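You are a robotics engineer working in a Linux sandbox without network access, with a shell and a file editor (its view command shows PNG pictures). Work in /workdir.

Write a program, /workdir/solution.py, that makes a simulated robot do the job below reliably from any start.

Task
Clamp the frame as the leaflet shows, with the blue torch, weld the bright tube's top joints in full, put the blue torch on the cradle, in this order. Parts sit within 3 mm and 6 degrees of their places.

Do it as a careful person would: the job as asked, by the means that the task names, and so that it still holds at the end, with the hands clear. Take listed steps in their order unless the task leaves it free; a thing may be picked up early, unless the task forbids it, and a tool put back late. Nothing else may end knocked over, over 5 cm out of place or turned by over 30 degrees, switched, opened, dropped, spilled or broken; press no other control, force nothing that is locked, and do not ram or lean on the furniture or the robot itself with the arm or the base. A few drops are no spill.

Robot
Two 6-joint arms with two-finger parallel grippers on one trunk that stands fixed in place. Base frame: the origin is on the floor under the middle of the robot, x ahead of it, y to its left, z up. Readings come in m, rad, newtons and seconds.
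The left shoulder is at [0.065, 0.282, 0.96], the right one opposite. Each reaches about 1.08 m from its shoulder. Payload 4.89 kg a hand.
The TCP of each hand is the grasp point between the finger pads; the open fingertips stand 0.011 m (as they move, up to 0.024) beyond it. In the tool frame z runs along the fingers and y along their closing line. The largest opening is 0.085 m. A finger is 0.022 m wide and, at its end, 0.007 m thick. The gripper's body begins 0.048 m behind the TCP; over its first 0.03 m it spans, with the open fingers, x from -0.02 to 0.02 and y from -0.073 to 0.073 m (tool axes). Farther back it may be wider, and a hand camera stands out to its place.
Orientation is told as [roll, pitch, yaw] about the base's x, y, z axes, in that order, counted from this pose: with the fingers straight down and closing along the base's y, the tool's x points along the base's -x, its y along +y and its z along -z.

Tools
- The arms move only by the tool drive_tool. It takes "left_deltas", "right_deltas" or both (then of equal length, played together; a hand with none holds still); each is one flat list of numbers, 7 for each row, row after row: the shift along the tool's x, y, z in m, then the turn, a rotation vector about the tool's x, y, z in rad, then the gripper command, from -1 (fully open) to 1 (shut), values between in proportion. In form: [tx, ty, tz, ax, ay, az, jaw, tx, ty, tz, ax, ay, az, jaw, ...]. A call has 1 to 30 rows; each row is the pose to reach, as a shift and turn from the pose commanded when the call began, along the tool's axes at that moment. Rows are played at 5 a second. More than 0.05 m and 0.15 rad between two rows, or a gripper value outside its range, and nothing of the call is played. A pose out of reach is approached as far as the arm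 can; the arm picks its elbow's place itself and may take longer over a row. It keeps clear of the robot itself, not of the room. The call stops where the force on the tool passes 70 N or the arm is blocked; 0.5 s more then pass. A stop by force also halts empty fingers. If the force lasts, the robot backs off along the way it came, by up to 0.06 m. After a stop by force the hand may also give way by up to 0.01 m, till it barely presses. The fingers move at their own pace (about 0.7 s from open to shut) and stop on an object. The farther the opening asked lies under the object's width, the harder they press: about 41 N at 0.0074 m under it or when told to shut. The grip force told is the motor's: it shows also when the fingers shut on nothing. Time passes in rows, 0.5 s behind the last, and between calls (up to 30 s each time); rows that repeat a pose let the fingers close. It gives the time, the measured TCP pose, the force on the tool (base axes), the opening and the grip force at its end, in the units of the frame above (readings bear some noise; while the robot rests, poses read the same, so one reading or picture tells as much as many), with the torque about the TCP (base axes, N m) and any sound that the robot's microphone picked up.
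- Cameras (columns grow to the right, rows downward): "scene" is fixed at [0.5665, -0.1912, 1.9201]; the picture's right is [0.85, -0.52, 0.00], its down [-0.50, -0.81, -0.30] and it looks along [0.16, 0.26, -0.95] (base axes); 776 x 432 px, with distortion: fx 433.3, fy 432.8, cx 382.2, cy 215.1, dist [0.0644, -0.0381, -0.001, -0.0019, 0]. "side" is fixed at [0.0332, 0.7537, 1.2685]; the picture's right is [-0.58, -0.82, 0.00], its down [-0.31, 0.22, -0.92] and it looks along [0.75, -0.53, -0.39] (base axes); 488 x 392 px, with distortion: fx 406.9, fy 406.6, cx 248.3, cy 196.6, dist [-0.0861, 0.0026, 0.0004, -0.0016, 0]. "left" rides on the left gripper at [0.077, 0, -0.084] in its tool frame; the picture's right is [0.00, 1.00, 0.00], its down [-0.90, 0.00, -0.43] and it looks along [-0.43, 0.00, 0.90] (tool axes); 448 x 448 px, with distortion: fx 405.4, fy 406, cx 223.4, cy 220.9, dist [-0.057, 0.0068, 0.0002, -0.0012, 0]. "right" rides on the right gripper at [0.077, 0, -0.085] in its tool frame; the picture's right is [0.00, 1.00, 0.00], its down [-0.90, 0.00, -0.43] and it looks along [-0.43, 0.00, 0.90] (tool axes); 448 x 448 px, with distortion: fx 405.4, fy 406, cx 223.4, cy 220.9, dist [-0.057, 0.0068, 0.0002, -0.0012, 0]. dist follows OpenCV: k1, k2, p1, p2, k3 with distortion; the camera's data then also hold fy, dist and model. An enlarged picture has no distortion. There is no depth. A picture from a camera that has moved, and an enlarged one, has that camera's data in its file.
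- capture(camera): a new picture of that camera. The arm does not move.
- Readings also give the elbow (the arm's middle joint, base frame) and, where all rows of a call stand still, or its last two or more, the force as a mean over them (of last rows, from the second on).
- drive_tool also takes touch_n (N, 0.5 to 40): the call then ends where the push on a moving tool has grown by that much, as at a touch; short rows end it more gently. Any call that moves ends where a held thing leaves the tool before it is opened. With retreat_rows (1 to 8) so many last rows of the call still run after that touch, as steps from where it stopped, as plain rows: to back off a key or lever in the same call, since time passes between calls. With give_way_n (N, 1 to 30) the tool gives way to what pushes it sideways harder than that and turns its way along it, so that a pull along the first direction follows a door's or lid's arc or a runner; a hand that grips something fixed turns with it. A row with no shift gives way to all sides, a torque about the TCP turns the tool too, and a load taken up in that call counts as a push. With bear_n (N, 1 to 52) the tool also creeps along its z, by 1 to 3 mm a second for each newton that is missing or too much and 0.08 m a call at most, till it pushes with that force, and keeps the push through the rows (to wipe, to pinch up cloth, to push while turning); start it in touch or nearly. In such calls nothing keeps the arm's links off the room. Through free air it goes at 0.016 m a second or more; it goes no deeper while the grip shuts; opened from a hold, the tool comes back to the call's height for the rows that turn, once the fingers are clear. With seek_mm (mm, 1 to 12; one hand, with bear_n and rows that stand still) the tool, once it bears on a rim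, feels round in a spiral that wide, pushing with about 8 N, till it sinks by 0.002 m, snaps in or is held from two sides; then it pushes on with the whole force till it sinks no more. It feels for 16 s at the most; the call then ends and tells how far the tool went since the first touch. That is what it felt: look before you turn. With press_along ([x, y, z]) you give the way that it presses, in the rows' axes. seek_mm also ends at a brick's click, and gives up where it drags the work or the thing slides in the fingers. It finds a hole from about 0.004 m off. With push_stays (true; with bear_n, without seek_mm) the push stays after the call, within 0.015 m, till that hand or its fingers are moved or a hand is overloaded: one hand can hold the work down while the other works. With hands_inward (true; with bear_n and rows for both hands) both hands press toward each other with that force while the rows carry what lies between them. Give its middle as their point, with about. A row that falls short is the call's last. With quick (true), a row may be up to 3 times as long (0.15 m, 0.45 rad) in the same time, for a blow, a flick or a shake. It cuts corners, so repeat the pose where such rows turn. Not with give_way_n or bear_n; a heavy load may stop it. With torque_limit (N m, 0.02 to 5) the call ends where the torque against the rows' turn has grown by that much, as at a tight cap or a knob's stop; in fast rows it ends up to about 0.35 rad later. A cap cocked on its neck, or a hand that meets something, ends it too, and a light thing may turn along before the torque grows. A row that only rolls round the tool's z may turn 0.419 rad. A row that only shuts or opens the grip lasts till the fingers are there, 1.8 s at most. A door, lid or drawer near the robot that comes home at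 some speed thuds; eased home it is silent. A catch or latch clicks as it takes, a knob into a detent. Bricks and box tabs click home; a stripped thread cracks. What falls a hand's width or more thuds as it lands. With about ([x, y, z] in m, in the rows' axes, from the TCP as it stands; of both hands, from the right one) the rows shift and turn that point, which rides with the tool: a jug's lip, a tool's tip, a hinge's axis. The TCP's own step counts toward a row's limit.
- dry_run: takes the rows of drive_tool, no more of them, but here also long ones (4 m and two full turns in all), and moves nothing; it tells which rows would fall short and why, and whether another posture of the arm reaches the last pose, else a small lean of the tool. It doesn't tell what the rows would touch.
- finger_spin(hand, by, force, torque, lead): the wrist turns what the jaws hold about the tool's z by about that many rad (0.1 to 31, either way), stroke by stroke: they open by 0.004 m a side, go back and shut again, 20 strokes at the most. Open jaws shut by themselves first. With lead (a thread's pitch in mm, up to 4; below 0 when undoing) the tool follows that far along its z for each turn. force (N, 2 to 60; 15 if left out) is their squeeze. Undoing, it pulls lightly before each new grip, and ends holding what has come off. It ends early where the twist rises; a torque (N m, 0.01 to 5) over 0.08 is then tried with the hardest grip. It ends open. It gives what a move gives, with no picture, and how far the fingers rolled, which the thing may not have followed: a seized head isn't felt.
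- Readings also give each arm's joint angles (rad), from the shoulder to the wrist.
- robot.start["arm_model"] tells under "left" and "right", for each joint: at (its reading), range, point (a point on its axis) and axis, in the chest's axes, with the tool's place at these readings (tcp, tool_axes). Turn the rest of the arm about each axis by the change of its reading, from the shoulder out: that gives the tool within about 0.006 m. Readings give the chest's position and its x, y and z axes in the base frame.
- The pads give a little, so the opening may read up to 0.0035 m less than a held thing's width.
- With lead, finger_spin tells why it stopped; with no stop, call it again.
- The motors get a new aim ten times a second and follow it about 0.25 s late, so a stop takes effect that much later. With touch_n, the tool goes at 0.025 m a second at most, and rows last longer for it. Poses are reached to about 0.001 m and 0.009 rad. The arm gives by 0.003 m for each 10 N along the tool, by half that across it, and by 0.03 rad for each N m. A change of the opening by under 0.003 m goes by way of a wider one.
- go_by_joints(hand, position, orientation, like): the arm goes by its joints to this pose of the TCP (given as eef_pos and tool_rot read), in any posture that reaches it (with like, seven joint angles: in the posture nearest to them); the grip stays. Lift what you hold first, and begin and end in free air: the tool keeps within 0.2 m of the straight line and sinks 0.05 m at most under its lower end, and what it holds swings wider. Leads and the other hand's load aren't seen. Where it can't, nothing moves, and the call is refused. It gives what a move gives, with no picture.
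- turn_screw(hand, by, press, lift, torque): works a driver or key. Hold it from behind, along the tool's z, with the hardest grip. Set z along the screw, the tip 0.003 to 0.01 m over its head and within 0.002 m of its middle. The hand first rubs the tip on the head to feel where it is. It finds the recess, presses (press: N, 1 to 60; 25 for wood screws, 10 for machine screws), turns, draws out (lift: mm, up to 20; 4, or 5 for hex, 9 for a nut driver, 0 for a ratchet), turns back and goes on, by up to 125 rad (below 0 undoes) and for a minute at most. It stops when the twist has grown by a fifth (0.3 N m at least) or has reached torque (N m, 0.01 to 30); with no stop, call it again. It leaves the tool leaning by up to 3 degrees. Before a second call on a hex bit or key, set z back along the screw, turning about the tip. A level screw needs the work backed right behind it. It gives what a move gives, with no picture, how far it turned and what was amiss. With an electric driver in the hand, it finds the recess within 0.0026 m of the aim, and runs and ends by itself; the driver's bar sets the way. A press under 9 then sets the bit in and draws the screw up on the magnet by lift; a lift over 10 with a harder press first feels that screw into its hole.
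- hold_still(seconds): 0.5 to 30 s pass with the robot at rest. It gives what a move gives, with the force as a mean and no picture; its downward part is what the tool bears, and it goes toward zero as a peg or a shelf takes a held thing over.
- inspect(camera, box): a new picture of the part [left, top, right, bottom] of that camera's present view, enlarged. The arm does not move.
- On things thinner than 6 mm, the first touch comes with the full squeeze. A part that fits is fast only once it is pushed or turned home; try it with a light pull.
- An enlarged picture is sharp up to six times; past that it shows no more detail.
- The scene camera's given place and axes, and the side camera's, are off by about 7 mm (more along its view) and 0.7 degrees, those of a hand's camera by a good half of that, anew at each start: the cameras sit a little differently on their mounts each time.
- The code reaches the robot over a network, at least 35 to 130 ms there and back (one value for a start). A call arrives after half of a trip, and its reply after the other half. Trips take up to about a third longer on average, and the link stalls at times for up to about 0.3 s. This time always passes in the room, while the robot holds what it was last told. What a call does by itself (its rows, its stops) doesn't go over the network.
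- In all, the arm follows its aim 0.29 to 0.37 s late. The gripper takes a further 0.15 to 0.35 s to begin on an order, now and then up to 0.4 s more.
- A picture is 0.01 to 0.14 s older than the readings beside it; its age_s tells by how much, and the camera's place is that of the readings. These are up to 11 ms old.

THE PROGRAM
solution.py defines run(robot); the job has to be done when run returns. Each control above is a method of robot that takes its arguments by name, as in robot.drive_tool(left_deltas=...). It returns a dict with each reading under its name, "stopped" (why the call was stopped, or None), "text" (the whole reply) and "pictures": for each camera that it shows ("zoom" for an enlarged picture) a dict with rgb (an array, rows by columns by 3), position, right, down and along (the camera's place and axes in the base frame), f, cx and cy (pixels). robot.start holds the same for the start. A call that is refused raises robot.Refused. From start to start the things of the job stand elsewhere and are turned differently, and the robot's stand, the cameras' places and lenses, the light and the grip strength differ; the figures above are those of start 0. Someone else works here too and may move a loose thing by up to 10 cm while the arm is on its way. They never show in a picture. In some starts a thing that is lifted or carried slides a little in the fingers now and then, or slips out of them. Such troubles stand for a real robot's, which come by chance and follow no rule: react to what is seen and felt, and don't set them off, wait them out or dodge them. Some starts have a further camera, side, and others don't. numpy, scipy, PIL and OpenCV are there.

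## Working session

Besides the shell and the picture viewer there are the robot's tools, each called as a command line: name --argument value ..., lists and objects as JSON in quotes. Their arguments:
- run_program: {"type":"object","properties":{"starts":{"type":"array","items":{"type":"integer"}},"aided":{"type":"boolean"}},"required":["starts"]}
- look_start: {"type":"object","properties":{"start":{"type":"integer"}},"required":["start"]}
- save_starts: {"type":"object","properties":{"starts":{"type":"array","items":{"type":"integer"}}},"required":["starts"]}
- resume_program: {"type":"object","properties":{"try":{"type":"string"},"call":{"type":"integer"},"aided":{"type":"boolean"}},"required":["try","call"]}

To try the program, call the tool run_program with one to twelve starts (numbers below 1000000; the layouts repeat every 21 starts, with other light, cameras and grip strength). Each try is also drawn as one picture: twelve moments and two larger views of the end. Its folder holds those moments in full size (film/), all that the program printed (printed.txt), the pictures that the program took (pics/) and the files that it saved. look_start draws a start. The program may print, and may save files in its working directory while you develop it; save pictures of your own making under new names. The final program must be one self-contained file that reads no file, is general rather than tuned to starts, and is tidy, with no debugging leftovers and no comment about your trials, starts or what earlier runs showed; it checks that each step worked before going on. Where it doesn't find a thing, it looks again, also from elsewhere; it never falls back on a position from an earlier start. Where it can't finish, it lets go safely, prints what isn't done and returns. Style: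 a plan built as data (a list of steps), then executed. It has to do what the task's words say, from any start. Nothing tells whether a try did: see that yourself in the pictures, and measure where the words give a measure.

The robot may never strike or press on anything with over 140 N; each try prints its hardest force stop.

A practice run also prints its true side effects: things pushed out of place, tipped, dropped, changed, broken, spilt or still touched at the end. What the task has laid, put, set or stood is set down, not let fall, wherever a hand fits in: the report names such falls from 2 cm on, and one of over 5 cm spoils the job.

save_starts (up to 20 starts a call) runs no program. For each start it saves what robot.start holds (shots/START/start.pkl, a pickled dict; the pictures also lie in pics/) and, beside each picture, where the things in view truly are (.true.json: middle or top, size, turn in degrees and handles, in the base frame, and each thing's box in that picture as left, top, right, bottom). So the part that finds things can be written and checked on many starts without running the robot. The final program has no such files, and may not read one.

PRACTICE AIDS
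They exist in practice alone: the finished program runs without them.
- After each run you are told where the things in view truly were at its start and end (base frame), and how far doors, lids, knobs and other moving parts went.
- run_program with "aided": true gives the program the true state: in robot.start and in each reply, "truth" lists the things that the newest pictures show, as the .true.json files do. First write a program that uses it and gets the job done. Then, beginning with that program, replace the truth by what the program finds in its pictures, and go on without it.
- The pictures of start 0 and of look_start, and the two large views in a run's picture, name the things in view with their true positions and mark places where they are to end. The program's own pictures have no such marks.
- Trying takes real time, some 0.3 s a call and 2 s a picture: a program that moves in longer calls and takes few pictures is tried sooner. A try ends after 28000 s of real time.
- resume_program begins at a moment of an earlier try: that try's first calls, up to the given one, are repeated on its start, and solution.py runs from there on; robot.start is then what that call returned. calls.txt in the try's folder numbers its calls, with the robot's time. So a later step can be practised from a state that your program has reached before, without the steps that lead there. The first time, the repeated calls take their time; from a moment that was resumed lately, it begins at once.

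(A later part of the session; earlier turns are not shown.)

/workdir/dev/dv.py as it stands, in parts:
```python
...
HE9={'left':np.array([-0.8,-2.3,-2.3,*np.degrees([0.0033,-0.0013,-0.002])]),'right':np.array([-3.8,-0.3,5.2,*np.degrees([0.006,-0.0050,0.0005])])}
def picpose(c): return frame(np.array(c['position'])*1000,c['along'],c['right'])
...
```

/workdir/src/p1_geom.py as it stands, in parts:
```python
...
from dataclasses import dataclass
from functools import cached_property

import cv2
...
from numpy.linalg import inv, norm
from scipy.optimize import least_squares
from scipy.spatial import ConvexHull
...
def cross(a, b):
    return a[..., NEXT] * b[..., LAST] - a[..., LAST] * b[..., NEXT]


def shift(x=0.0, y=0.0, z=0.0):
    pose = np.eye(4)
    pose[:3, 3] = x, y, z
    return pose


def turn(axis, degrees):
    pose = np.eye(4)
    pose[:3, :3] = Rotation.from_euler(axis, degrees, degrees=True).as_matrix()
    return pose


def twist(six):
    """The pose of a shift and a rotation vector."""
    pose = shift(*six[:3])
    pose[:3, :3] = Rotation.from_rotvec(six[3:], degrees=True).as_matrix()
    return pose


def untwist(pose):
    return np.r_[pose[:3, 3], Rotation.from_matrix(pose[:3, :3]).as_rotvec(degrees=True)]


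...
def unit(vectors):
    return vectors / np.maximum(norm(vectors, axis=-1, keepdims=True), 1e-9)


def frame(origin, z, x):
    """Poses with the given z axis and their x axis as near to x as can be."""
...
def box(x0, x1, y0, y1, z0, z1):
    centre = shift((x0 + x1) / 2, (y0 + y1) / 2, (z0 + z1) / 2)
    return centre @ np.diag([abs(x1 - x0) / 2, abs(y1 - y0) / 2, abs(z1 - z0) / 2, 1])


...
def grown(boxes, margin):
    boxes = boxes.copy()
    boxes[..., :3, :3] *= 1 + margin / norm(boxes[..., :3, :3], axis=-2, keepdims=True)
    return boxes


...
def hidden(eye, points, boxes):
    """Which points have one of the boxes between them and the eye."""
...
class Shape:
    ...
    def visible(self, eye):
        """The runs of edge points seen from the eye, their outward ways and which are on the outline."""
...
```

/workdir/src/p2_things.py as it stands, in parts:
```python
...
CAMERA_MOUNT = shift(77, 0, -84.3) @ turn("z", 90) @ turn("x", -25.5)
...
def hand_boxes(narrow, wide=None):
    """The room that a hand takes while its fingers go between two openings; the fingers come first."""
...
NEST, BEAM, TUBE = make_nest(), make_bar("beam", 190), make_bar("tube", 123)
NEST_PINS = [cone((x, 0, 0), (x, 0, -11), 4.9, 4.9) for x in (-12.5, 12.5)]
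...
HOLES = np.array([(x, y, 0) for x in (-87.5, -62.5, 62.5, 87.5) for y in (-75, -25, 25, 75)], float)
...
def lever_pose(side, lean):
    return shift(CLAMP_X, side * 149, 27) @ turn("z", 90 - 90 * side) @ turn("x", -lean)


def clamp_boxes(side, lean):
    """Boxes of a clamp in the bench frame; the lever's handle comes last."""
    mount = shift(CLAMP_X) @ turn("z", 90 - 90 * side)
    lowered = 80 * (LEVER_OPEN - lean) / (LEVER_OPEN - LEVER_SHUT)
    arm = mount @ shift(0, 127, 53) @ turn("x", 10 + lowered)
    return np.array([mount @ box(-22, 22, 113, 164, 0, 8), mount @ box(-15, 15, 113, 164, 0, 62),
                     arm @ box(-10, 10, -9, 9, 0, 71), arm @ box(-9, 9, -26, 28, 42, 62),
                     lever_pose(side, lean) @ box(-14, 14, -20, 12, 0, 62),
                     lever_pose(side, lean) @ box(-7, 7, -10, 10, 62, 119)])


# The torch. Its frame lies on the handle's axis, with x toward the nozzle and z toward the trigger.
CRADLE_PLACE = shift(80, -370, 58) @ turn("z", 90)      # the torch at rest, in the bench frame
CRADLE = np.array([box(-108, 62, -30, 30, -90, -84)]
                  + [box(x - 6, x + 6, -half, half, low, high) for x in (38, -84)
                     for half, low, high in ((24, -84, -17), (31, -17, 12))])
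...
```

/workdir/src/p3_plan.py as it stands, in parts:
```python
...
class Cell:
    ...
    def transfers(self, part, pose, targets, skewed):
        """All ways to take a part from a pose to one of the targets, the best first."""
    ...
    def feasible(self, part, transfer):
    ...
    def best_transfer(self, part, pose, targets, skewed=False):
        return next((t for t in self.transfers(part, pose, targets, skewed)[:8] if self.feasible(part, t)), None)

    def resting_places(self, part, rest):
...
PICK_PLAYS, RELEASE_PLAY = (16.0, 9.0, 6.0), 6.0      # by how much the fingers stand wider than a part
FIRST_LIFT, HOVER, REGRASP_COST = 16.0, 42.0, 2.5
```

View /workdir/m1.png

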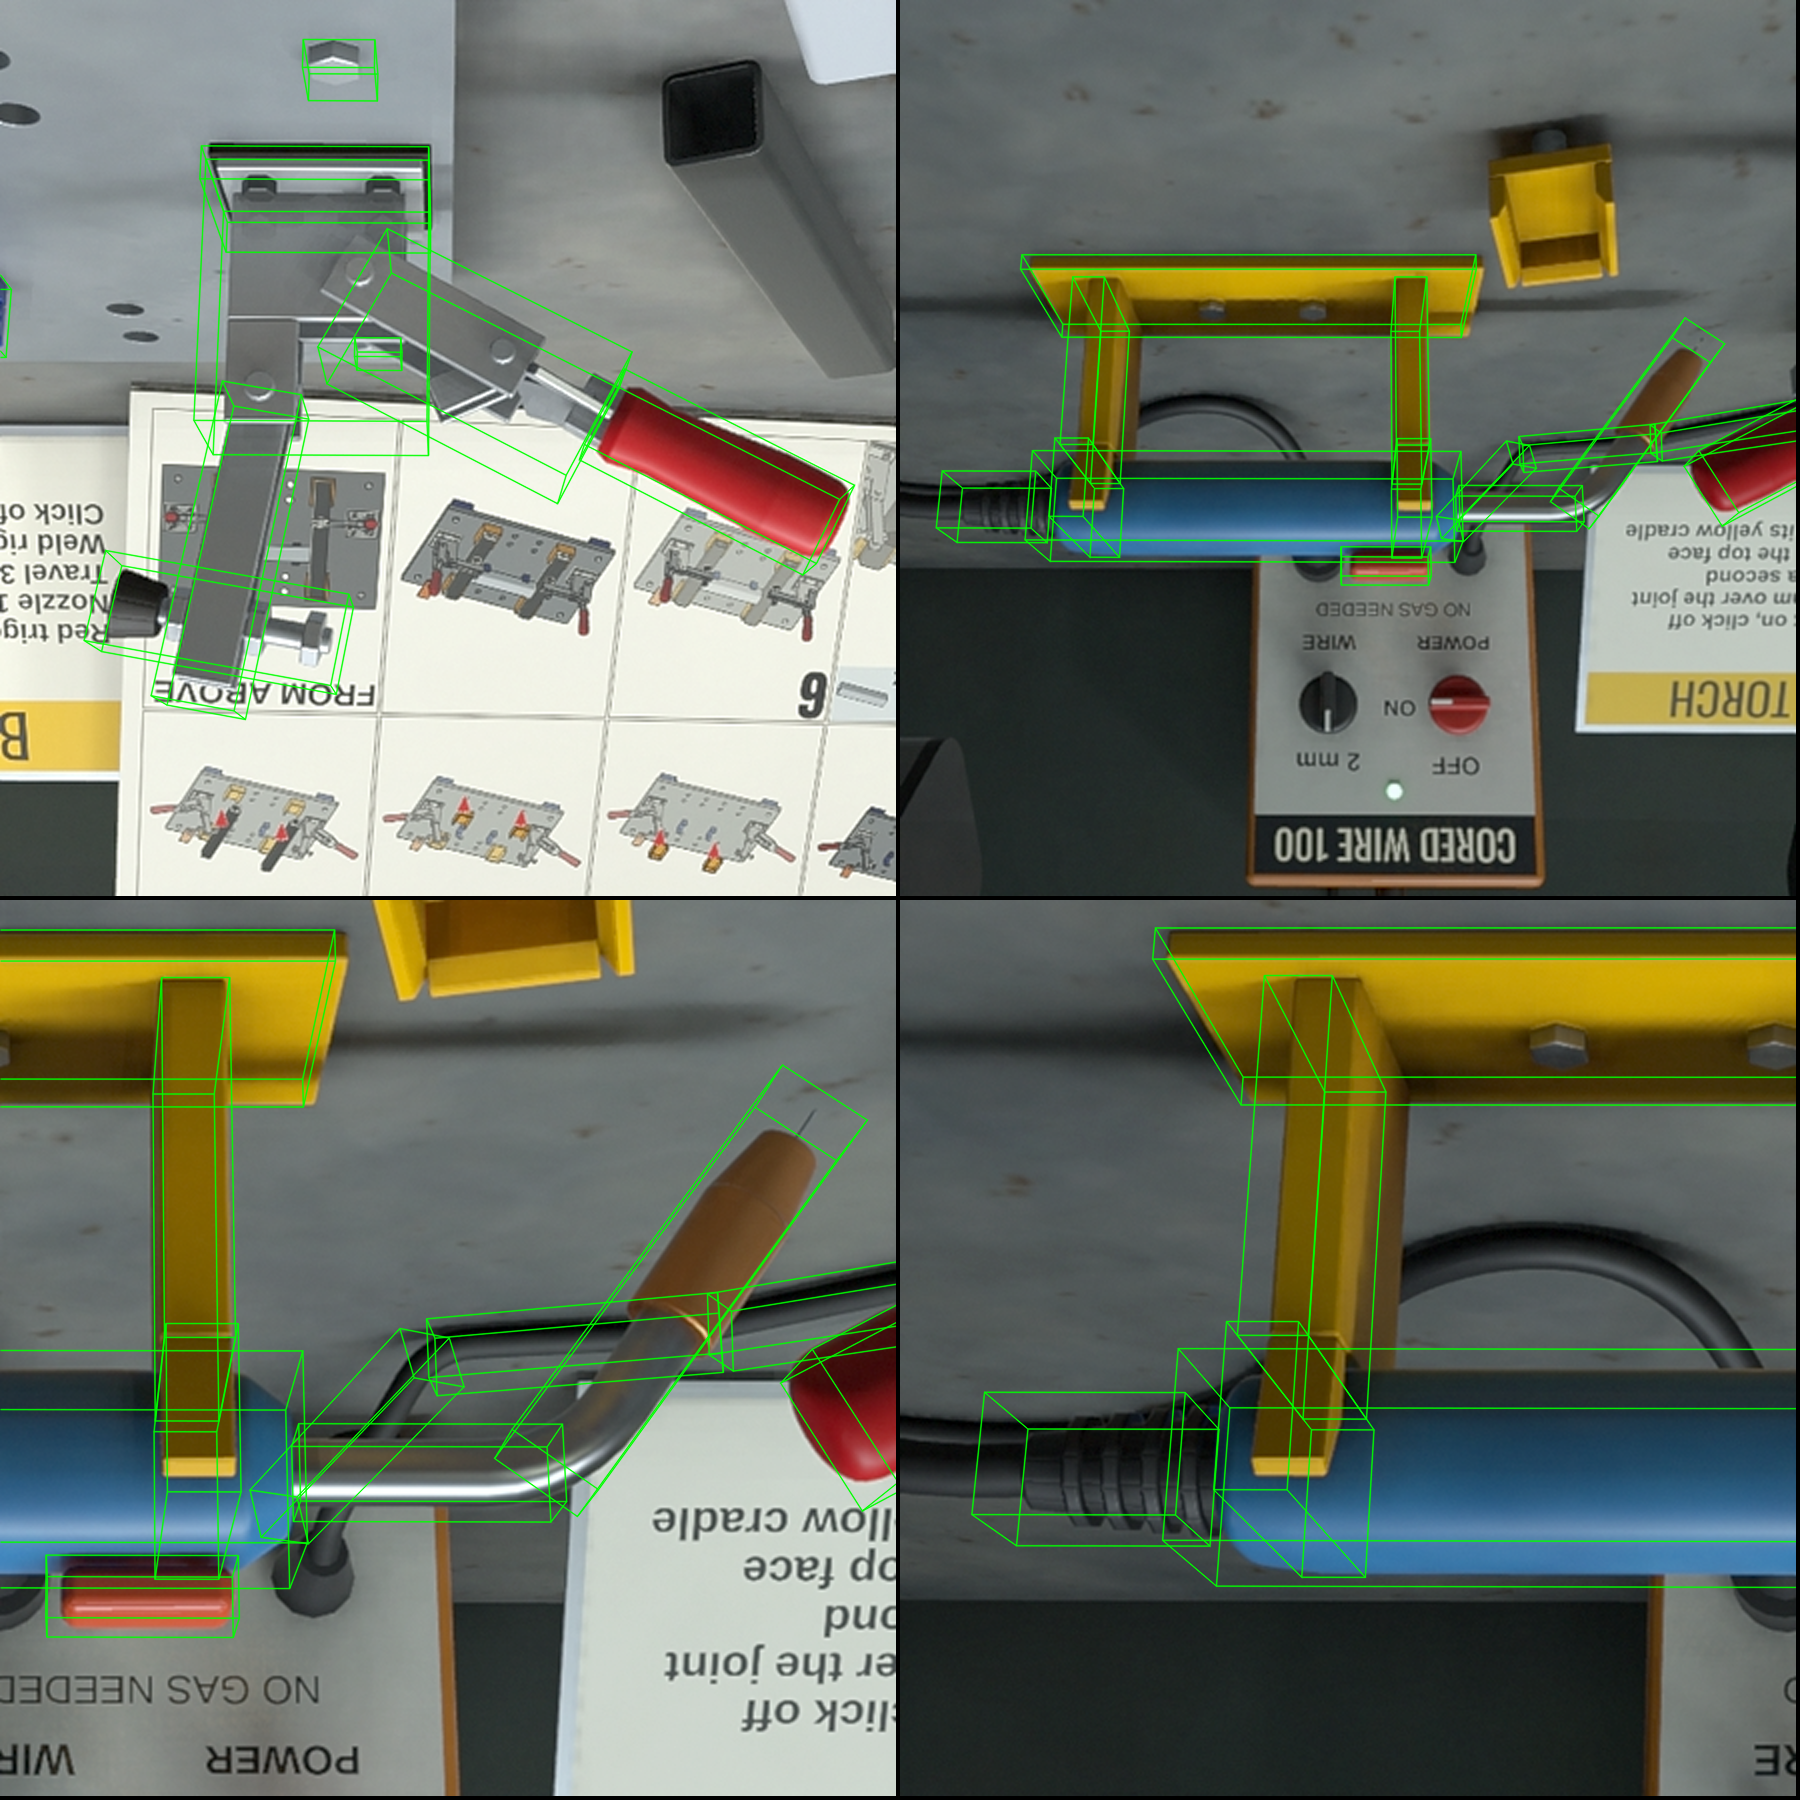

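```bash
cd /workdir && python3 - <<'E'
s=open('src/p2_things.py').read()
a=s.index('    return np.array([mount @ box(-22'); b=s.index('# The torch.')
s=s[:a]+'''    return np.array([mount @ box(-22, 22, 113, 164, 0, 10), mount @ box(-14, 14, 117, 161, 0, 35),
                     mount @ box(-12, 12, 117, 137, 35, 63), arm @ box(-9, 9, -8, 8, 0, 70),
                     arm @ box(-8, 8, -24, 26, 44, 60), lever_pose(side, lean) @ box(-13, 13, -20, 9, 0, 62),
                     lever_pose(side, lean) @ box(-7, 7, -10, 10, 62, 119)])


'''+s[b:]
s=s.replace("box(-108, 62, -30, 30, -90, -84)","box(-106, 65, -30, 30, -90, -84)").replace("for x in (38, -84)","for x in (39, -80)")
open('src/p2_things.py','w').write(s)
s=open('src/p3_plan.py').read()
s=s.replace("16.0, 42.0, 2.5","16.0, 32.0, 2.5")
s=s.replace('''        return next((t for t in self.transfers(part, pose, targets, skewed)[:8] if self.feasible(part, t)), None)
''','''        """The cheapest transfer that has free ways; close kin of one that hasn't are passed over."""
        failed = []
        for transfer in self.transfers(part, pose, targets, skewed):
            tools = np.array([transfer.source, transfer.target]) @ transfer.grasp
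            if any(hand == transfer.hand and np.abs(tools - other)[:, :3, :3].max() < 0.1
                   and np.abs(tools - other).max() < 7 for hand, other in failed):
                continue
            if self.feasible(part, transfer):
                return transfer
            failed.append((transfer.hand, tools))
            if len(failed) == 10:
                break
        return None
''')
open('src/p3_plan.py','w').write(s)
E
cat > src/p4_vision.py <<'E'


# ------------------------------------------------------------------------------------------ vision

# A colour is told by how far one channel stands above another, and the least share that counts.
TINTS = {"yellow": (1, 2, 0.36), "red": (0, 1, 0.38), "blue": (2, 0, 0.33), "copper": (0, 2, 0.33)}


def blur(image, sigma):
    return cv2.GaussianBlur(image, (0, 0), sigma)


def lookup(image, pixels):
    """The image's values between its pixels."""
    values = [map_coordinates(layer, (pixels[..., 1], pixels[..., 0]), order=1, mode="nearest")
              for layer in np.atleast_3d(image).transpose(2, 0, 1)]
    return values[0] if image.ndim == 2 else np.stack(values, axis=-1)


def tint(colours, name):
    high, low, _ = TINTS[name]
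    return (colours[..., high] - colours[..., low]) / (colours[..., high] + colours[..., low] + 20)


class View:
    """An undistorted picture with its camera's pose and the robot's own boxes at that moment."""

    def __init__(self, picture, pose, body):
        self.image = np.asarray(picture["rgb"], np.float32)
        self.focal, self.centre = picture["f"], np.array([picture["cx"], picture["cy"]]) - 0.5
        self.size = np.array(self.image.shape[1::-1])
        self.pose, self.body = pose, body

    @property
    def eye(self):
        return self.pose[:3, 3]

    def project(self, points):
        local = (points - self.eye) @ self.pose[:3, :3]
        return self.focal * local[..., :2] / np.maximum(local[..., 2:], 1) + self.centre

    def on_level(self, pixels, height):
        """Where the pixels' rays meet a level plane."""
        rays = np.insert((pixels - self.centre) / self.focal, 2, 1, axis=-1) @ self.pose[:3, :3].T
        return self.eye + rays * (height - self.eye[2]) / rays[..., 2:]

    def pixel_size(self, point):
        return (point - self.eye) @ self.pose[:3, 2] / self.focal

    def shows(self, points, blockers=()):
        pixels = self.project(points)
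        boxes = np.array([*self.body, *blockers])
        return ((pixels > 2) & (pixels < self.size - 3)).all(-1) & ~hidden(self.eye, points, boxes)

    def cover(self, boxes):
        """The pixels that boxes take up."""
        mask = np.zeros(self.image.shape[:2], np.uint8)
        for corners in (apply(one, CORNERS) for one in boxes):
            if ((corners - self.eye) @ self.pose[:3, 2]).min() > 5:
                cv2.fillConvexPoly(mask, cv2.convexHull(self.project(corners).round().astype(np.int32)), 1)
        return mask


class Chart:
    """Views laid flat on a level rectangle, given by a pose and the x and y ranges in it."""

    def __init__(self, views, pose, xs, ys, pitch, masked=()):
        self.pose, self.pitch = pose @ shift(xs[0], ys[0]), pitch
        points = self.point(np.stack(np.meshgrid(np.arange((xs[1] - xs[0]) / pitch), np.arange((ys[1] - ys[0]) / pitch)), -1))
        self.image = np.zeros(points.shape, np.float32)
        self.valid = np.zeros(points.shape[:2], bool)
        for view in views:
            pixels = view.project(points).astype(np.float32)
            fine = pitch / view.pixel_size(points.mean((0, 1)))
            image = blur(view.image, 0.4 * fine) if fine > 1.2 else view.image
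            free = cv2.remap(1 - view.cover([*view.body, *masked]), pixels, None, cv2.INTER_NEAREST) > 0
            inside = ((pixels >= 1) & (pixels <= view.size - 2)).all(-1) & (free | ~self.valid)
            self.image[inside] = cv2.remap(image, pixels, None, cv2.INTER_CUBIC)[inside].clip(0, 255)
            self.valid |= inside & free

    def point(self, cells):
        return apply(self.pose, np.insert(np.asarray(cells, float) * self.pitch, 2, 0, axis=-1))

    def patches(self, mask, least_area):
        """The areas and middles of the mask's patches, the largest first."""
        _, _, stats, middles = cv2.connectedComponentsWithStats(mask.astype(np.uint8))
        areas = stats[1:, cv2.CC_STAT_AREA] * self.pitch ** 2
        return [(areas[k], self.point(middles[k + 1])) for k in np.argsort(-areas) if areas[k] >= least_area]


CORNERS = np.array(list(itertools.product((-1, 1), repeat=3)), float)


# The fixture plate is found, and the cameras are calibrated, by the plate's sixteen holes.

def dark_spots(view, level, span):
    """Points on a level where the view shows round dark spots of the holes' size."""
    pitch = max(0.7 * view.pixel_size(level[:3, 3]), 0.5)
    chart = Chart([view], level, (-span, span), (-span, span), pitch)
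    grey = chart.image.mean(2)
    width = int(20 / pitch) | 1
    ground = cv2.morphologyEx(grey, cv2.MORPH_CLOSE, cv2.getStructuringElement(cv2.MORPH_ELLIPSE, (width, width)))
    dark = np.clip((0.85 - grey / (ground + 1)) / 0.3, 0, 1) * (ground > np.median(grey[chart.valid]) * 0.7)
    labels, _ = ndimage.label(dark > 0.3)
    spots = []
    for index, window in enumerate(ndimage.find_objects(labels), 1):
        rows, columns = np.nonzero(labels[window] == index)
        if not 45 < len(rows) * pitch ** 2 < 190 or not chart.valid[window].all():
            continue
        cells = np.c_[columns + window[1].start, rows + window[0].start]
        weights = dark[cells[:, 1], cells[:, 0]]
        spread = np.linalg.eigvalsh(np.cov(cells.T, aweights=weights))
        if spread[0] > (0.75 - 0.15 * pitch) * spread[1]:
            spots.append(chart.point(np.average(cells, axis=0, weights=weights)))
    return np.array(spots).reshape(-1, 3)


def find_holes(view, level, span):
    """The numbers and pixels of the plate's holes in a view, and the bench pose that they suggest."""
    spots = dark_spots(view, level, span)
    seen, pattern = spots[:, 0] + 1j * spots[:, 1], HOLES[:, 0] + 1j * HOLES[:, 1]
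    best = (0, None, None)
    for (one, other), (a, b) in itertools.product(itertools.permutations(seen, 2), ((0, 15), (3, 12), (5, 10), (6, 9))):
        scale = (other - one) / (pattern[b] - pattern[a])
        if 0.85 < abs(scale) < 1.15 and scale.real > 0:
            middle = (one + other) / 2
            misses = np.abs(middle + scale * pattern[:, None] - seen).min(1)
            best = max(best, (np.maximum(1 - misses / 6, 0).sum(), middle, scale), key=lambda option: option[0])
    if best[0] < 8:
        return None
    _, middle, scale = best
    misses = np.abs(middle + scale * pattern[:, None] - seen)
    numbers = np.nonzero(misses.min(1) < 4)[0]
    centre = view.eye + (np.array([middle.real, middle.imag, level[2, 3]]) - view.eye) / abs(scale)
    return numbers, view.project(spots[misses.argmin(1)[numbers]]), shift(*centre) @ turn("z", np.angle(scale, deg=True))


def calibrate(sightings, bench):
    """The bench pose and each camera's correction from (camera, view, hole numbers, pixels)."""
    cameras = sorted({camera for camera, *_ in sightings})
    spreads = np.array([[8.0] * 3 + [0.7] * 3 if camera == "scene" else [4.0] * 3 + [0.4] * 3 for camera in cameras])

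    def unpack(values):
        return (shift(*values[:3]) @ bench @ turn("z", values[3]),
                dict(zip(cameras, map(twist, values[4:].reshape(-1, 6)))))

    def misses(values):
        pose, corrections = unpack(values)
        errors = [values[4:] / spreads.ravel()]
        for camera, view, numbers, pixels in sightings:
            points = apply(view.pose @ inv(view.pose @ corrections[camera]) @ pose, HOLES[numbers])
            errors.append(((view.project(points) - pixels) * view.pixel_size(pose[:3, 3]) / 0.5).ravel())
        return np.concatenate(errors)

    result = least_squares(misses, np.zeros(4 + spreads.size), loss="soft_l1", f_scale=2.0)
    return *unpack(result.x), 0.5 * np.sqrt(np.mean(result.fun[spreads.size:] ** 2))


# Shapes are fitted to the edges in the views.

def edge_runs(view, shape, pose, blockers):
    """A shape's edge runs that a view shows: their numbers, outward ways and whether they are tinted outline."""
    numbers, outward, outline = shape.visible(apply(inv(pose), view.eye))
    middles = apply(pose, shape.runs[numbers].mean(1))
    shown = view.shows(middles + 2 * unit(view.eye - middles), blockers)
    return numbers[shown], outward[shown], outline[shown] & (shape.colour is not None)


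def contrast(inner, outer, shape, tinted):
    """How well colours on two sides of an edge bear it out; 1 and more is a clear edge."""
    ratio = np.abs(np.log((inner.sum(-1) + 30) / (outer.sum(-1) + 30))) / 0.1
    if shape.colour is None:
        return ratio
    high, low, _ = TINTS[shape.colour]
    drop = (inner[..., high] - inner[..., low]) - (outer[..., high] - outer[..., low])
    inside = tint(outer, shape.colour) > 0.2
    return np.where(tinted, np.maximum(drop, 0) / (0.1 * (inner[..., high] + inner[..., low]) + 5), ratio * inside)


def match_edges(view, shape, pose, blockers, reach):
    """For each shown edge run: its middle, outward way, the offset to the picture's edge, its strength and length."""
    numbers, outward, tinted = edge_runs(view, shape, pose, blockers)
    points, outward = apply(pose, shape.runs[numbers]), outward @ pose[:3, :3].T
    pitch = max(0.5 * view.pixel_size(pose[:3, 3]), reach / 16)
    count = int(reach / pitch) + 2
    steps = np.arange(-count - 3, count + 4) * pitch
    probes = points[:, :, None] + steps[:, None] * outward[:, None, None]
    profiles = ndimage.uniform_filter1d(lookup(view.image, view.project(probes)).mean(1), 3, axis=1)
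    strength = contrast(profiles[:, :-4], profiles[:, 4:], shape, tinted[:, None])
    slope = strength[:, 1:-1]
    peaks = (slope >= strength[:, :-2]) & (slope >= strength[:, 2:])
    best = (np.sqrt(slope) * peaks * np.exp(-0.5 * (steps[3:-3] / reach) ** 2)).argmax(1)
    before, top, after = (strength[np.arange(len(best)), best + k] for k in range(3))
    offsets = steps[3:-3][best] + pitch * np.clip(0.5 * (after - before) / (2 * top - before - after + 1e-6), -1, 1)
    return points.mean(1), outward, offsets, np.minimum(top, 1) * peaks.any(1), shape.lengths[numbers], tinted


@dataclass
class Fit:
    pose: np.ndarray
    support: float      # share of the shown edges that the pictures bear out
    length: float       # length of the shown edges
    spread: np.ndarray  # standard deviations along and about the axes of the prior


def fit(views, shape, pose, blockers, slack, axes=None, reaches=(4, 2.5, 1.5, 1, 0.8)):
    """Refine a pose. Slack gives the likely error of the first pose along and about the axes."""
    axes = np.eye(3) if axes is None else axes[:3, :3]
    moved = np.zeros(6)
    for reach in reaches:
        middles, outward, offsets, strengths, lengths, tinted = map(np.concatenate, zip(
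            *(match_edges(view, shape, pose, blockers, reach) for view in views)))
        centre = apply(pose, shape.middle)
        levers = np.c_[outward @ axes, np.radians(cross(middles - centre, outward) @ axes)]
        noise = max(0.3, reach / 4, *(0.5 * view.pixel_size(centre) for view in views))
        trust = strengths * np.minimum(lengths, 6) / 6 * np.where(tinted | (reach < 2) | (shape.colour is None), 1, 0.1)
        step = np.zeros(6)
        for scale in (3, 2, 1, 1):
            weights = trust / (1 + ((offsets - levers @ step) / (scale * noise)) ** 2) / noise ** 2
            normal = levers.T * weights @ levers + np.diag(np.power(slack, -2.0))
            step = np.linalg.solve(normal, levers.T @ (weights * offsets) - moved / np.square(slack))
        moved += step
        pose = shift(*centre) @ twist(np.r_[axes @ step[:3], axes @ step[3:]]) @ shift(*-centre) @ pose
    borne = strengths * np.exp(-0.5 * ((offsets - levers @ step) / (1.5 * noise)) ** 2)
    return Fit(pose, borne @ lengths / max(lengths.sum(), 1), lengths.sum(), np.sqrt(np.diag(inv(normal))))


def rank_poses(views, shape, pose, options, blockers, width=1.5):
    """Poses near a pose, sorted by how well the views bear out the shape's edges there."""
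    total = np.zeros(len(options))
    for view in views:
        numbers, outward, tinted = edge_runs(view, shape, pose, blockers)
        image = blur(view.image, max(0.5 * width / view.pixel_size(pose[:3, 3]), 0.6))
        inner, outer = (lookup(image, view.project(
            (shape.runs[numbers].mean(1) + side * width * outward) @ options[:, :3, :3].transpose(0, 2, 1) + options[:, None, :3, 3]))
            for side in (-1, 1))
        strength = contrast(inner, outer, shape, tinted)
        weights = shape.lengths[numbers] * np.where(np.abs(shape.along[numbers, 0]) < 0.5, 2, 1) * (1 + 2 * tinted)
        total += (strength / (strength + 2)) @ weights
    return options[np.argsort(-total)]


def search(views, shape, pose, blockers, slack, axes=None):
    """Fit a shape whose pose may be off by up to about twice the slack."""
    middle = shift(*apply(pose, shape.middle))
    middle[:3, :3] = np.eye(3) if axes is None else axes[:3, :3]
    steps = [1.5] * 3 + [np.degrees(1.5 / shape.radius)] * 3
    grids = [np.linspace(-2 * s, 2 * s, 2 * min(int(2 * s / step), 8) + 1) * (2 * s >= step) for s, step in zip(slack, steps)]
    options = middle @ twist(np.array(list(itertools.product(*grids)))) @ inv(middle) @ pose
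    starts = [pose]
    for option in rank_poses(views, shape, pose, options, blockers)[:60]:
        if len(starts) < 4 and all(norm(apply(option, shape.corners) - apply(s, shape.corners), axis=1).max() > 3 for s in starts):
            starts.append(option)
    return max((fit(views, shape, start, blockers, slack, axes, (2.5, 1.5, 1, 0.8)) for start in starts),
               key=lambda found: found.support)


# Nests are found by their colour and outline.

def yellow_patches(chart):
    mask = (tint(chart.image, "yellow") > TINTS["yellow"][2]) & chart.valid & (chart.image[..., 1] > 35)
    return [middle for _, middle in chart.patches(cv2.morphologyEx(mask.astype(np.uint8), cv2.MORPH_CLOSE, np.ones((5, 5))), 450)]


class NestMap:
    """A view's surroundings of a point at one cell a mm: 1 where yellow, -1 where not, 0 where unknown."""
    HALF = 64

    def __init__(self, view, point, blockers, yellow):
        self.view, self.scale, self.middle = view, view.pixel_size(point), view.project(point)
        cells = np.stack(np.meshgrid(*[np.arange(-self.HALF, self.HALF + 1)] * 2), axis=-1)
        pixels = self.middle + cells / self.scale
        high = tint(lookup(blur(view.image, max(0.4 / self.scale, 0.3)), pixels), "yellow")
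        near = view.on_level(pixels, point[2] + 12).reshape(-1, 3)
        known = view.shows(near, grown(blockers, 1.0)).reshape(high.shape)
        self.values = (np.clip((high - TINTS["yellow"][2]) / 0.08, -1, 1) * known).astype(np.float32)
        self.values[(lookup(view.cover(yellow), pixels) > 0) & (self.values > 0)] = 0

    def outline(self, pose, half):
        def cells(points):
            return cv2.convexHull((((self.view.project(points) - self.middle) * self.scale + half) * 8).astype(np.int32))

        mask = np.zeros((2 * half + 1,) * 2, np.float32)
        for piece in NEST.shape.pieces:
            cv2.fillConvexPoly(mask, cells(apply(pose, piece)), 1, shift=3)
        if pose[:3, 2] @ (self.view.eye - pose[:3, 3]) < 0:
            for pin in NEST_PINS:
                cv2.fillConvexPoly(mask, cells(apply(pose, pin)), -0.7, shift=3)
        return mask

    def best_place(self, pose):
        """The agreement at the outline's best place, and the pixel to which the map's middle moves for it."""
        _, value, _, cell = cv2.minMaxLoc(cv2.matchTemplate(self.values, self.outline(pose, 36), cv2.TM_CCORR))
        return value, self.middle + (np.array(cell) + 36 - self.HALF) / self.scale

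    def agreement(self, pose):
        return (self.values * self.outline(pose, self.HALF)).sum()


def nearest_point(views, pixels, guess, slack):
    """The point that the views see at these pixels, drawn weakly toward a guess."""
    weights = np.diag(np.power(slack, -2.0))
    normal, pull = weights, weights @ guess
    for view, pixel in zip(views, pixels):
        way = unit(view.on_level(pixel, guess[2]) - view.eye)
        across = np.eye(3) - np.outer(way, way)
        normal, pull = normal + across, pull + across @ view.eye
    return np.linalg.solve(normal, pull)


def find_nest(views, point, blockers, yellow, attitudes, slack):
    """The fit of a nest near a point, tried from some attitudes, and the share of its outline that is yellow."""
    maps = [NestMap(view, point, blockers, yellow) for view in views]
    options = []
    for attitude in attitudes:
        values, pixels = zip(*(one.best_place(shift(*point) @ attitude @ shift(*-NEST.shape.middle)) for one in maps))
        options.append((sum(values), attitude, pixels))
    fits = []
    for _, attitude, pixels in sorted(options, key=lambda option: -option[0])[:max(len(options) // 30, 2)]:
        start = shift(*nearest_point(views, pixels, point, slack[:3])) @ attitude @ shift(*-NEST.shape.middle)
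        fits.append(fit(views, NEST.shape, start, blockers, slack, reaches=(4, 3, 2.5, 2, 1.5, 1, 0.8)))

    def merit(found):
        return sum(one.agreement(found.pose) for one in maps) / (1500 * len(maps))

    best = max(fits, key=lambda found: merit(found) + found.support)
    return best, merit(best)


UPRIGHT = [turn("z", yaw) for yaw in range(0, 360, 15)]
ANY_WAY_UP = [yaw @ frame(np.zeros(3), up, (1, 0.01, 0.3)).T for yaw in UPRIGHT
              for up in itertools.product((-1, 0, 1), repeat=3) if any(up)]


# Bars are found by their straight edges.

def bar_poses(chart, kind, ground, count):
    """The likeliest poses of a bar whose top face lies in the chart, with scores; ground is the table's grey."""
    length, bright = kind.outer[0, 0] * 2 / chart.pitch, kind is TUBE
    half, end = int(round(12 / chart.pitch)), int(round(length / 2))
    grey = np.log((chart.image.mean(2) + 10) / (ground + 10))
    valid = cv2.erode(chart.valid.astype(np.uint8), np.ones((5, 5))).astype(np.float32)
    size = int(np.hypot(*grey.shape))
    best, angles = np.zeros(grey.shape, np.float32), np.zeros(grey.shape)
    for angle in np.arange(0, 180, 2.5):
        warp = cv2.getRotationMatrix2D((grey.shape[1] / 2, grey.shape[0] / 2), angle, 1)
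        warp[:, 2] += (size - np.array(grey.shape[::-1])) / 2
        level, seen = (cv2.warpAffine(layer, warp, (size, size)) for layer in (grey, valid))
        sides, ends = (np.abs(cv2.blur(cv2.Sobel(level, cv2.CV_32F, *way) * seen, window))
                       for way, window in (((0, 1), (end // 2, 1)), ((1, 0), (1, 2 * half - 2))))
        sides = cv2.dilate(sides / (sides + 0.5), np.ones((2, 1)))
        ends = cv2.dilate(ends / (ends + 0.5), np.ones((1, 2)))
        sides = cv2.blur(sides, (3 * end // 2, 1))
        inner = cv2.blur(level * seen, (2 * end - 2, 2 * half - 4))
        one, other = np.roll(sides, half, 0), np.roll(sides, -half, 0)
        score = 0.6 * np.sqrt(np.maximum(one * other, 0)) + 0.2 * (np.roll(ends, end, 1) + np.roll(ends, -end, 1))
        score *= np.clip(0.6 + 3 * (inner - 0.25 if bright else 0.15 - inner), 0, 1)
        score = cv2.warpAffine(score, warp, grey.shape[::-1], flags=cv2.WARP_INVERSE_MAP | cv2.INTER_LINEAR)
        angles[score > best] = angle
        best = np.maximum(best, score)
    found = []
    for _ in range(count):
        _, score, _, cell = cv2.minMaxLoc(best)
        angle = angles[cell[::-1]]
        found.append((score, shift(*chart.point(cell) - chart.pose[:3, 3]) @ chart.pose @ turn("z", angle) @ shift(z=-12.5)))
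        cv2.fillConvexPoly(best, cv2.boxPoints((cell, (1.6 * length, 3.6 * half), angle)).astype(np.int32), 0)
    return found
E
python3 - <<'E'
s=open('/workdir/src/p1_geom.py').read()
s=s.replace("from scipy.optimize","from scipy import ndimage\nfrom scipy.optimize").replace("from functools import cached_property\n","")
s=s.replace('''    """The pose of a shift and a rotation vector."""
    pose = shift(*six[:3])
    pose[:3, :3] = Rotation.from_rotvec(six[3:], degrees=True).as_matrix()
    return pose
''','''    """The poses of shifts and rotation vectors."""
    six = np.asarray(six, float)
    pose = np.zeros(six.shape[:-1] + (4, 4))
    pose[..., :3, :3] = Rotation.from_rotvec(six[..., 3:], degrees=True).as_matrix()
    pose[..., :3, 3], pose[..., 3, 3] = six[..., :3], 1
    return pose
''')
open('/workdir/src/p1_geom.py','w').write(s)
s=open('/workdir/src/p4_vision.py').read()
s=s.replace("[map_coordinates(","[ndimage.map_coordinates(")
open('/workdir/src/p4_vision.py','w').write(s)
E
cat > dev/t_cal.py <<'E'
exec(open('dev/dv.py').read())
FAR=np.array([box(0,1,0,1,-100,-99)])
def undist(c):
    c=dict(c); K=np.array([[c['f'],0,c['cx']-.5],[0,c.get('fy',c['f']),c['cy']-.5],[0,0,1]]); K2=K.copy(); K2[1,1]=c['f']
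    c['rgb']=cv2.undistort(c['rgb'],K,np.array(c['dist']),None,K2); return c
cy=[.1,.05,-.05,0,-.05,.05,.1,0,.05,.1]
if __name__=='__main__':
  for s in range(10):
    d=pickle.load(open(f'shots/{s}/start.pkl','rb')); c=undist(d['pictures']['scene']); v=View(c,picpose(c),FAR)
    t0=time.time(); r=find_holes(v,shift(850,0,770),450)
    print(s,len(dark_spots(v,shift(850,0,770),450)),r and (len(r[0]),untwist(r[2])),round(time.time()-t0,2))
  log=pickle.load(open('runs/005_start9/calib9.pkl','rb')); S=[]
  for h,tag,r,l in log:
    if 'zoom' not in r['pictures']: continue
    c=r['pictures']['zoom']; tool=shift(*np.array(l[h+'_eef_pos'])*1000); tool[:3,:3]=Rotation.from_euler('xyz',l[h+'_tool_rot']).as_matrix()@np.diag([-1,1,-1.])
    v=View(c,tool@CAMERA_MOUNT,tool@hand_boxes(85)); t0=time.time(); r=find_holes(v,shift(855,110,780),170)
    if len(S)%3==0: print(h,r and (len(r[0]),untwist(r[2])),round(time.time()-t0,2))
    if r: S.append((h,v,r[0],r[1]))
  t0=time.time(); b,cor,rms=calibrate(S,shift(855,110,780)); np.set_printoptions(precision=2); print(untwist(b),{k:untwist(v) for k,v in cor.items()},rms,time.time()-t0)
  b,cor,rms=calibrate(S[::3],shift(855,110,780)); print(untwist(b),{k:untwist(v) for k,v in cor.items()},rms); print(HE9)
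E
python3 dev/t_cal.py
```

```text
0 31 (16, array([838.8, 105.7, 756.1,   0. ,   0. ,  -0.5])) 0.46
1 25 (13, array([851.6,  48. , 767.3,   0. ,   0. ,  -0.3])) 0.4
2 17 (16, array([895.7, -67.3, 773.1,   0. ,   0. ,  -0.8])) 0.24
3 23 (16, array([866.9,   1.9, 772.2,   0. ,   0. ,   0. ])) 0.38
4 33 (16, array([842.4, -51.5, 774.4,   0. ,   0. ,   0.1])) 0.36
5 26 (16, array([833. ,  51.3, 757.3,   0. ,   0. ,  -0.5])) 0.51
6 24 (16, array([841.6, 102.4, 778.5,   0. ,   0. ,  -0.4])) 0.22
7 22 (16, array([833.2,  -0.8, 768.5,   0. ,   0. ,  -0.8])) 0.28
8 25 (16, array([844.8,  63.9, 765. ,   0. ,   0. ,  -0.6])) 0.56
9 26 (16, array([834.5, 110.2, 781.2,   0. ,   0. ,   0.5])) 0.31
left (16, array([848.9, 101.2, 771.7,   0. ,   0. ,  -0.2])) 0.46
left None 0.37
left (15, array([848.5, 101. , 772.8,   0. ,   0. ,  -0.2])) 0.45
left None 0.34
left None 0.39
left (16, array([847.1,  96.8, 772.5,   0. ,   0. ,  -0.3])) 0.44
left None 0.38
left None 0.34
right (16, array([842.6, 105.2, 777.8,   0. ,   0. ,   0.2])) 0.4
right None 0.39
right (15, array([842.1, 106.9, 775.8,   0. ,   0. ,   0.2])) 0.41
right None 0.4
right None 0.38
right (13, array([846.1, 103.3, 780.2,   0. ,   0. ,  -0.2])) 0.42
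[844.59  99.99 772.92   0.     0.     0.07] {'left': array([-1.05, -2.  , -3.08,  0.15,  0.02, -0.28]), 'right': array([-3.71,  1.01,  4.13,  0.39, -0.25, -0.18])} 7.151632040124023 0.4524991512298584
[844.87 100.18 772.44   0.     0.    -0.1 ] {'left': array([-0.39, -2.57, -2.51,  0.1 , -0.08, -0.14]), 'right': array([-3.19,  0.13,  4.64,  0.3 , -0.32, -0.04])} 0.11199583709436349
{'left': array([-0.8 , -2.3 , -2.3 ,  0.19, -0.07, -0.11]), 'right': array([-3.8 , -0.3 ,  5.2 ,  0.34, -0.29,  0.03])}
```

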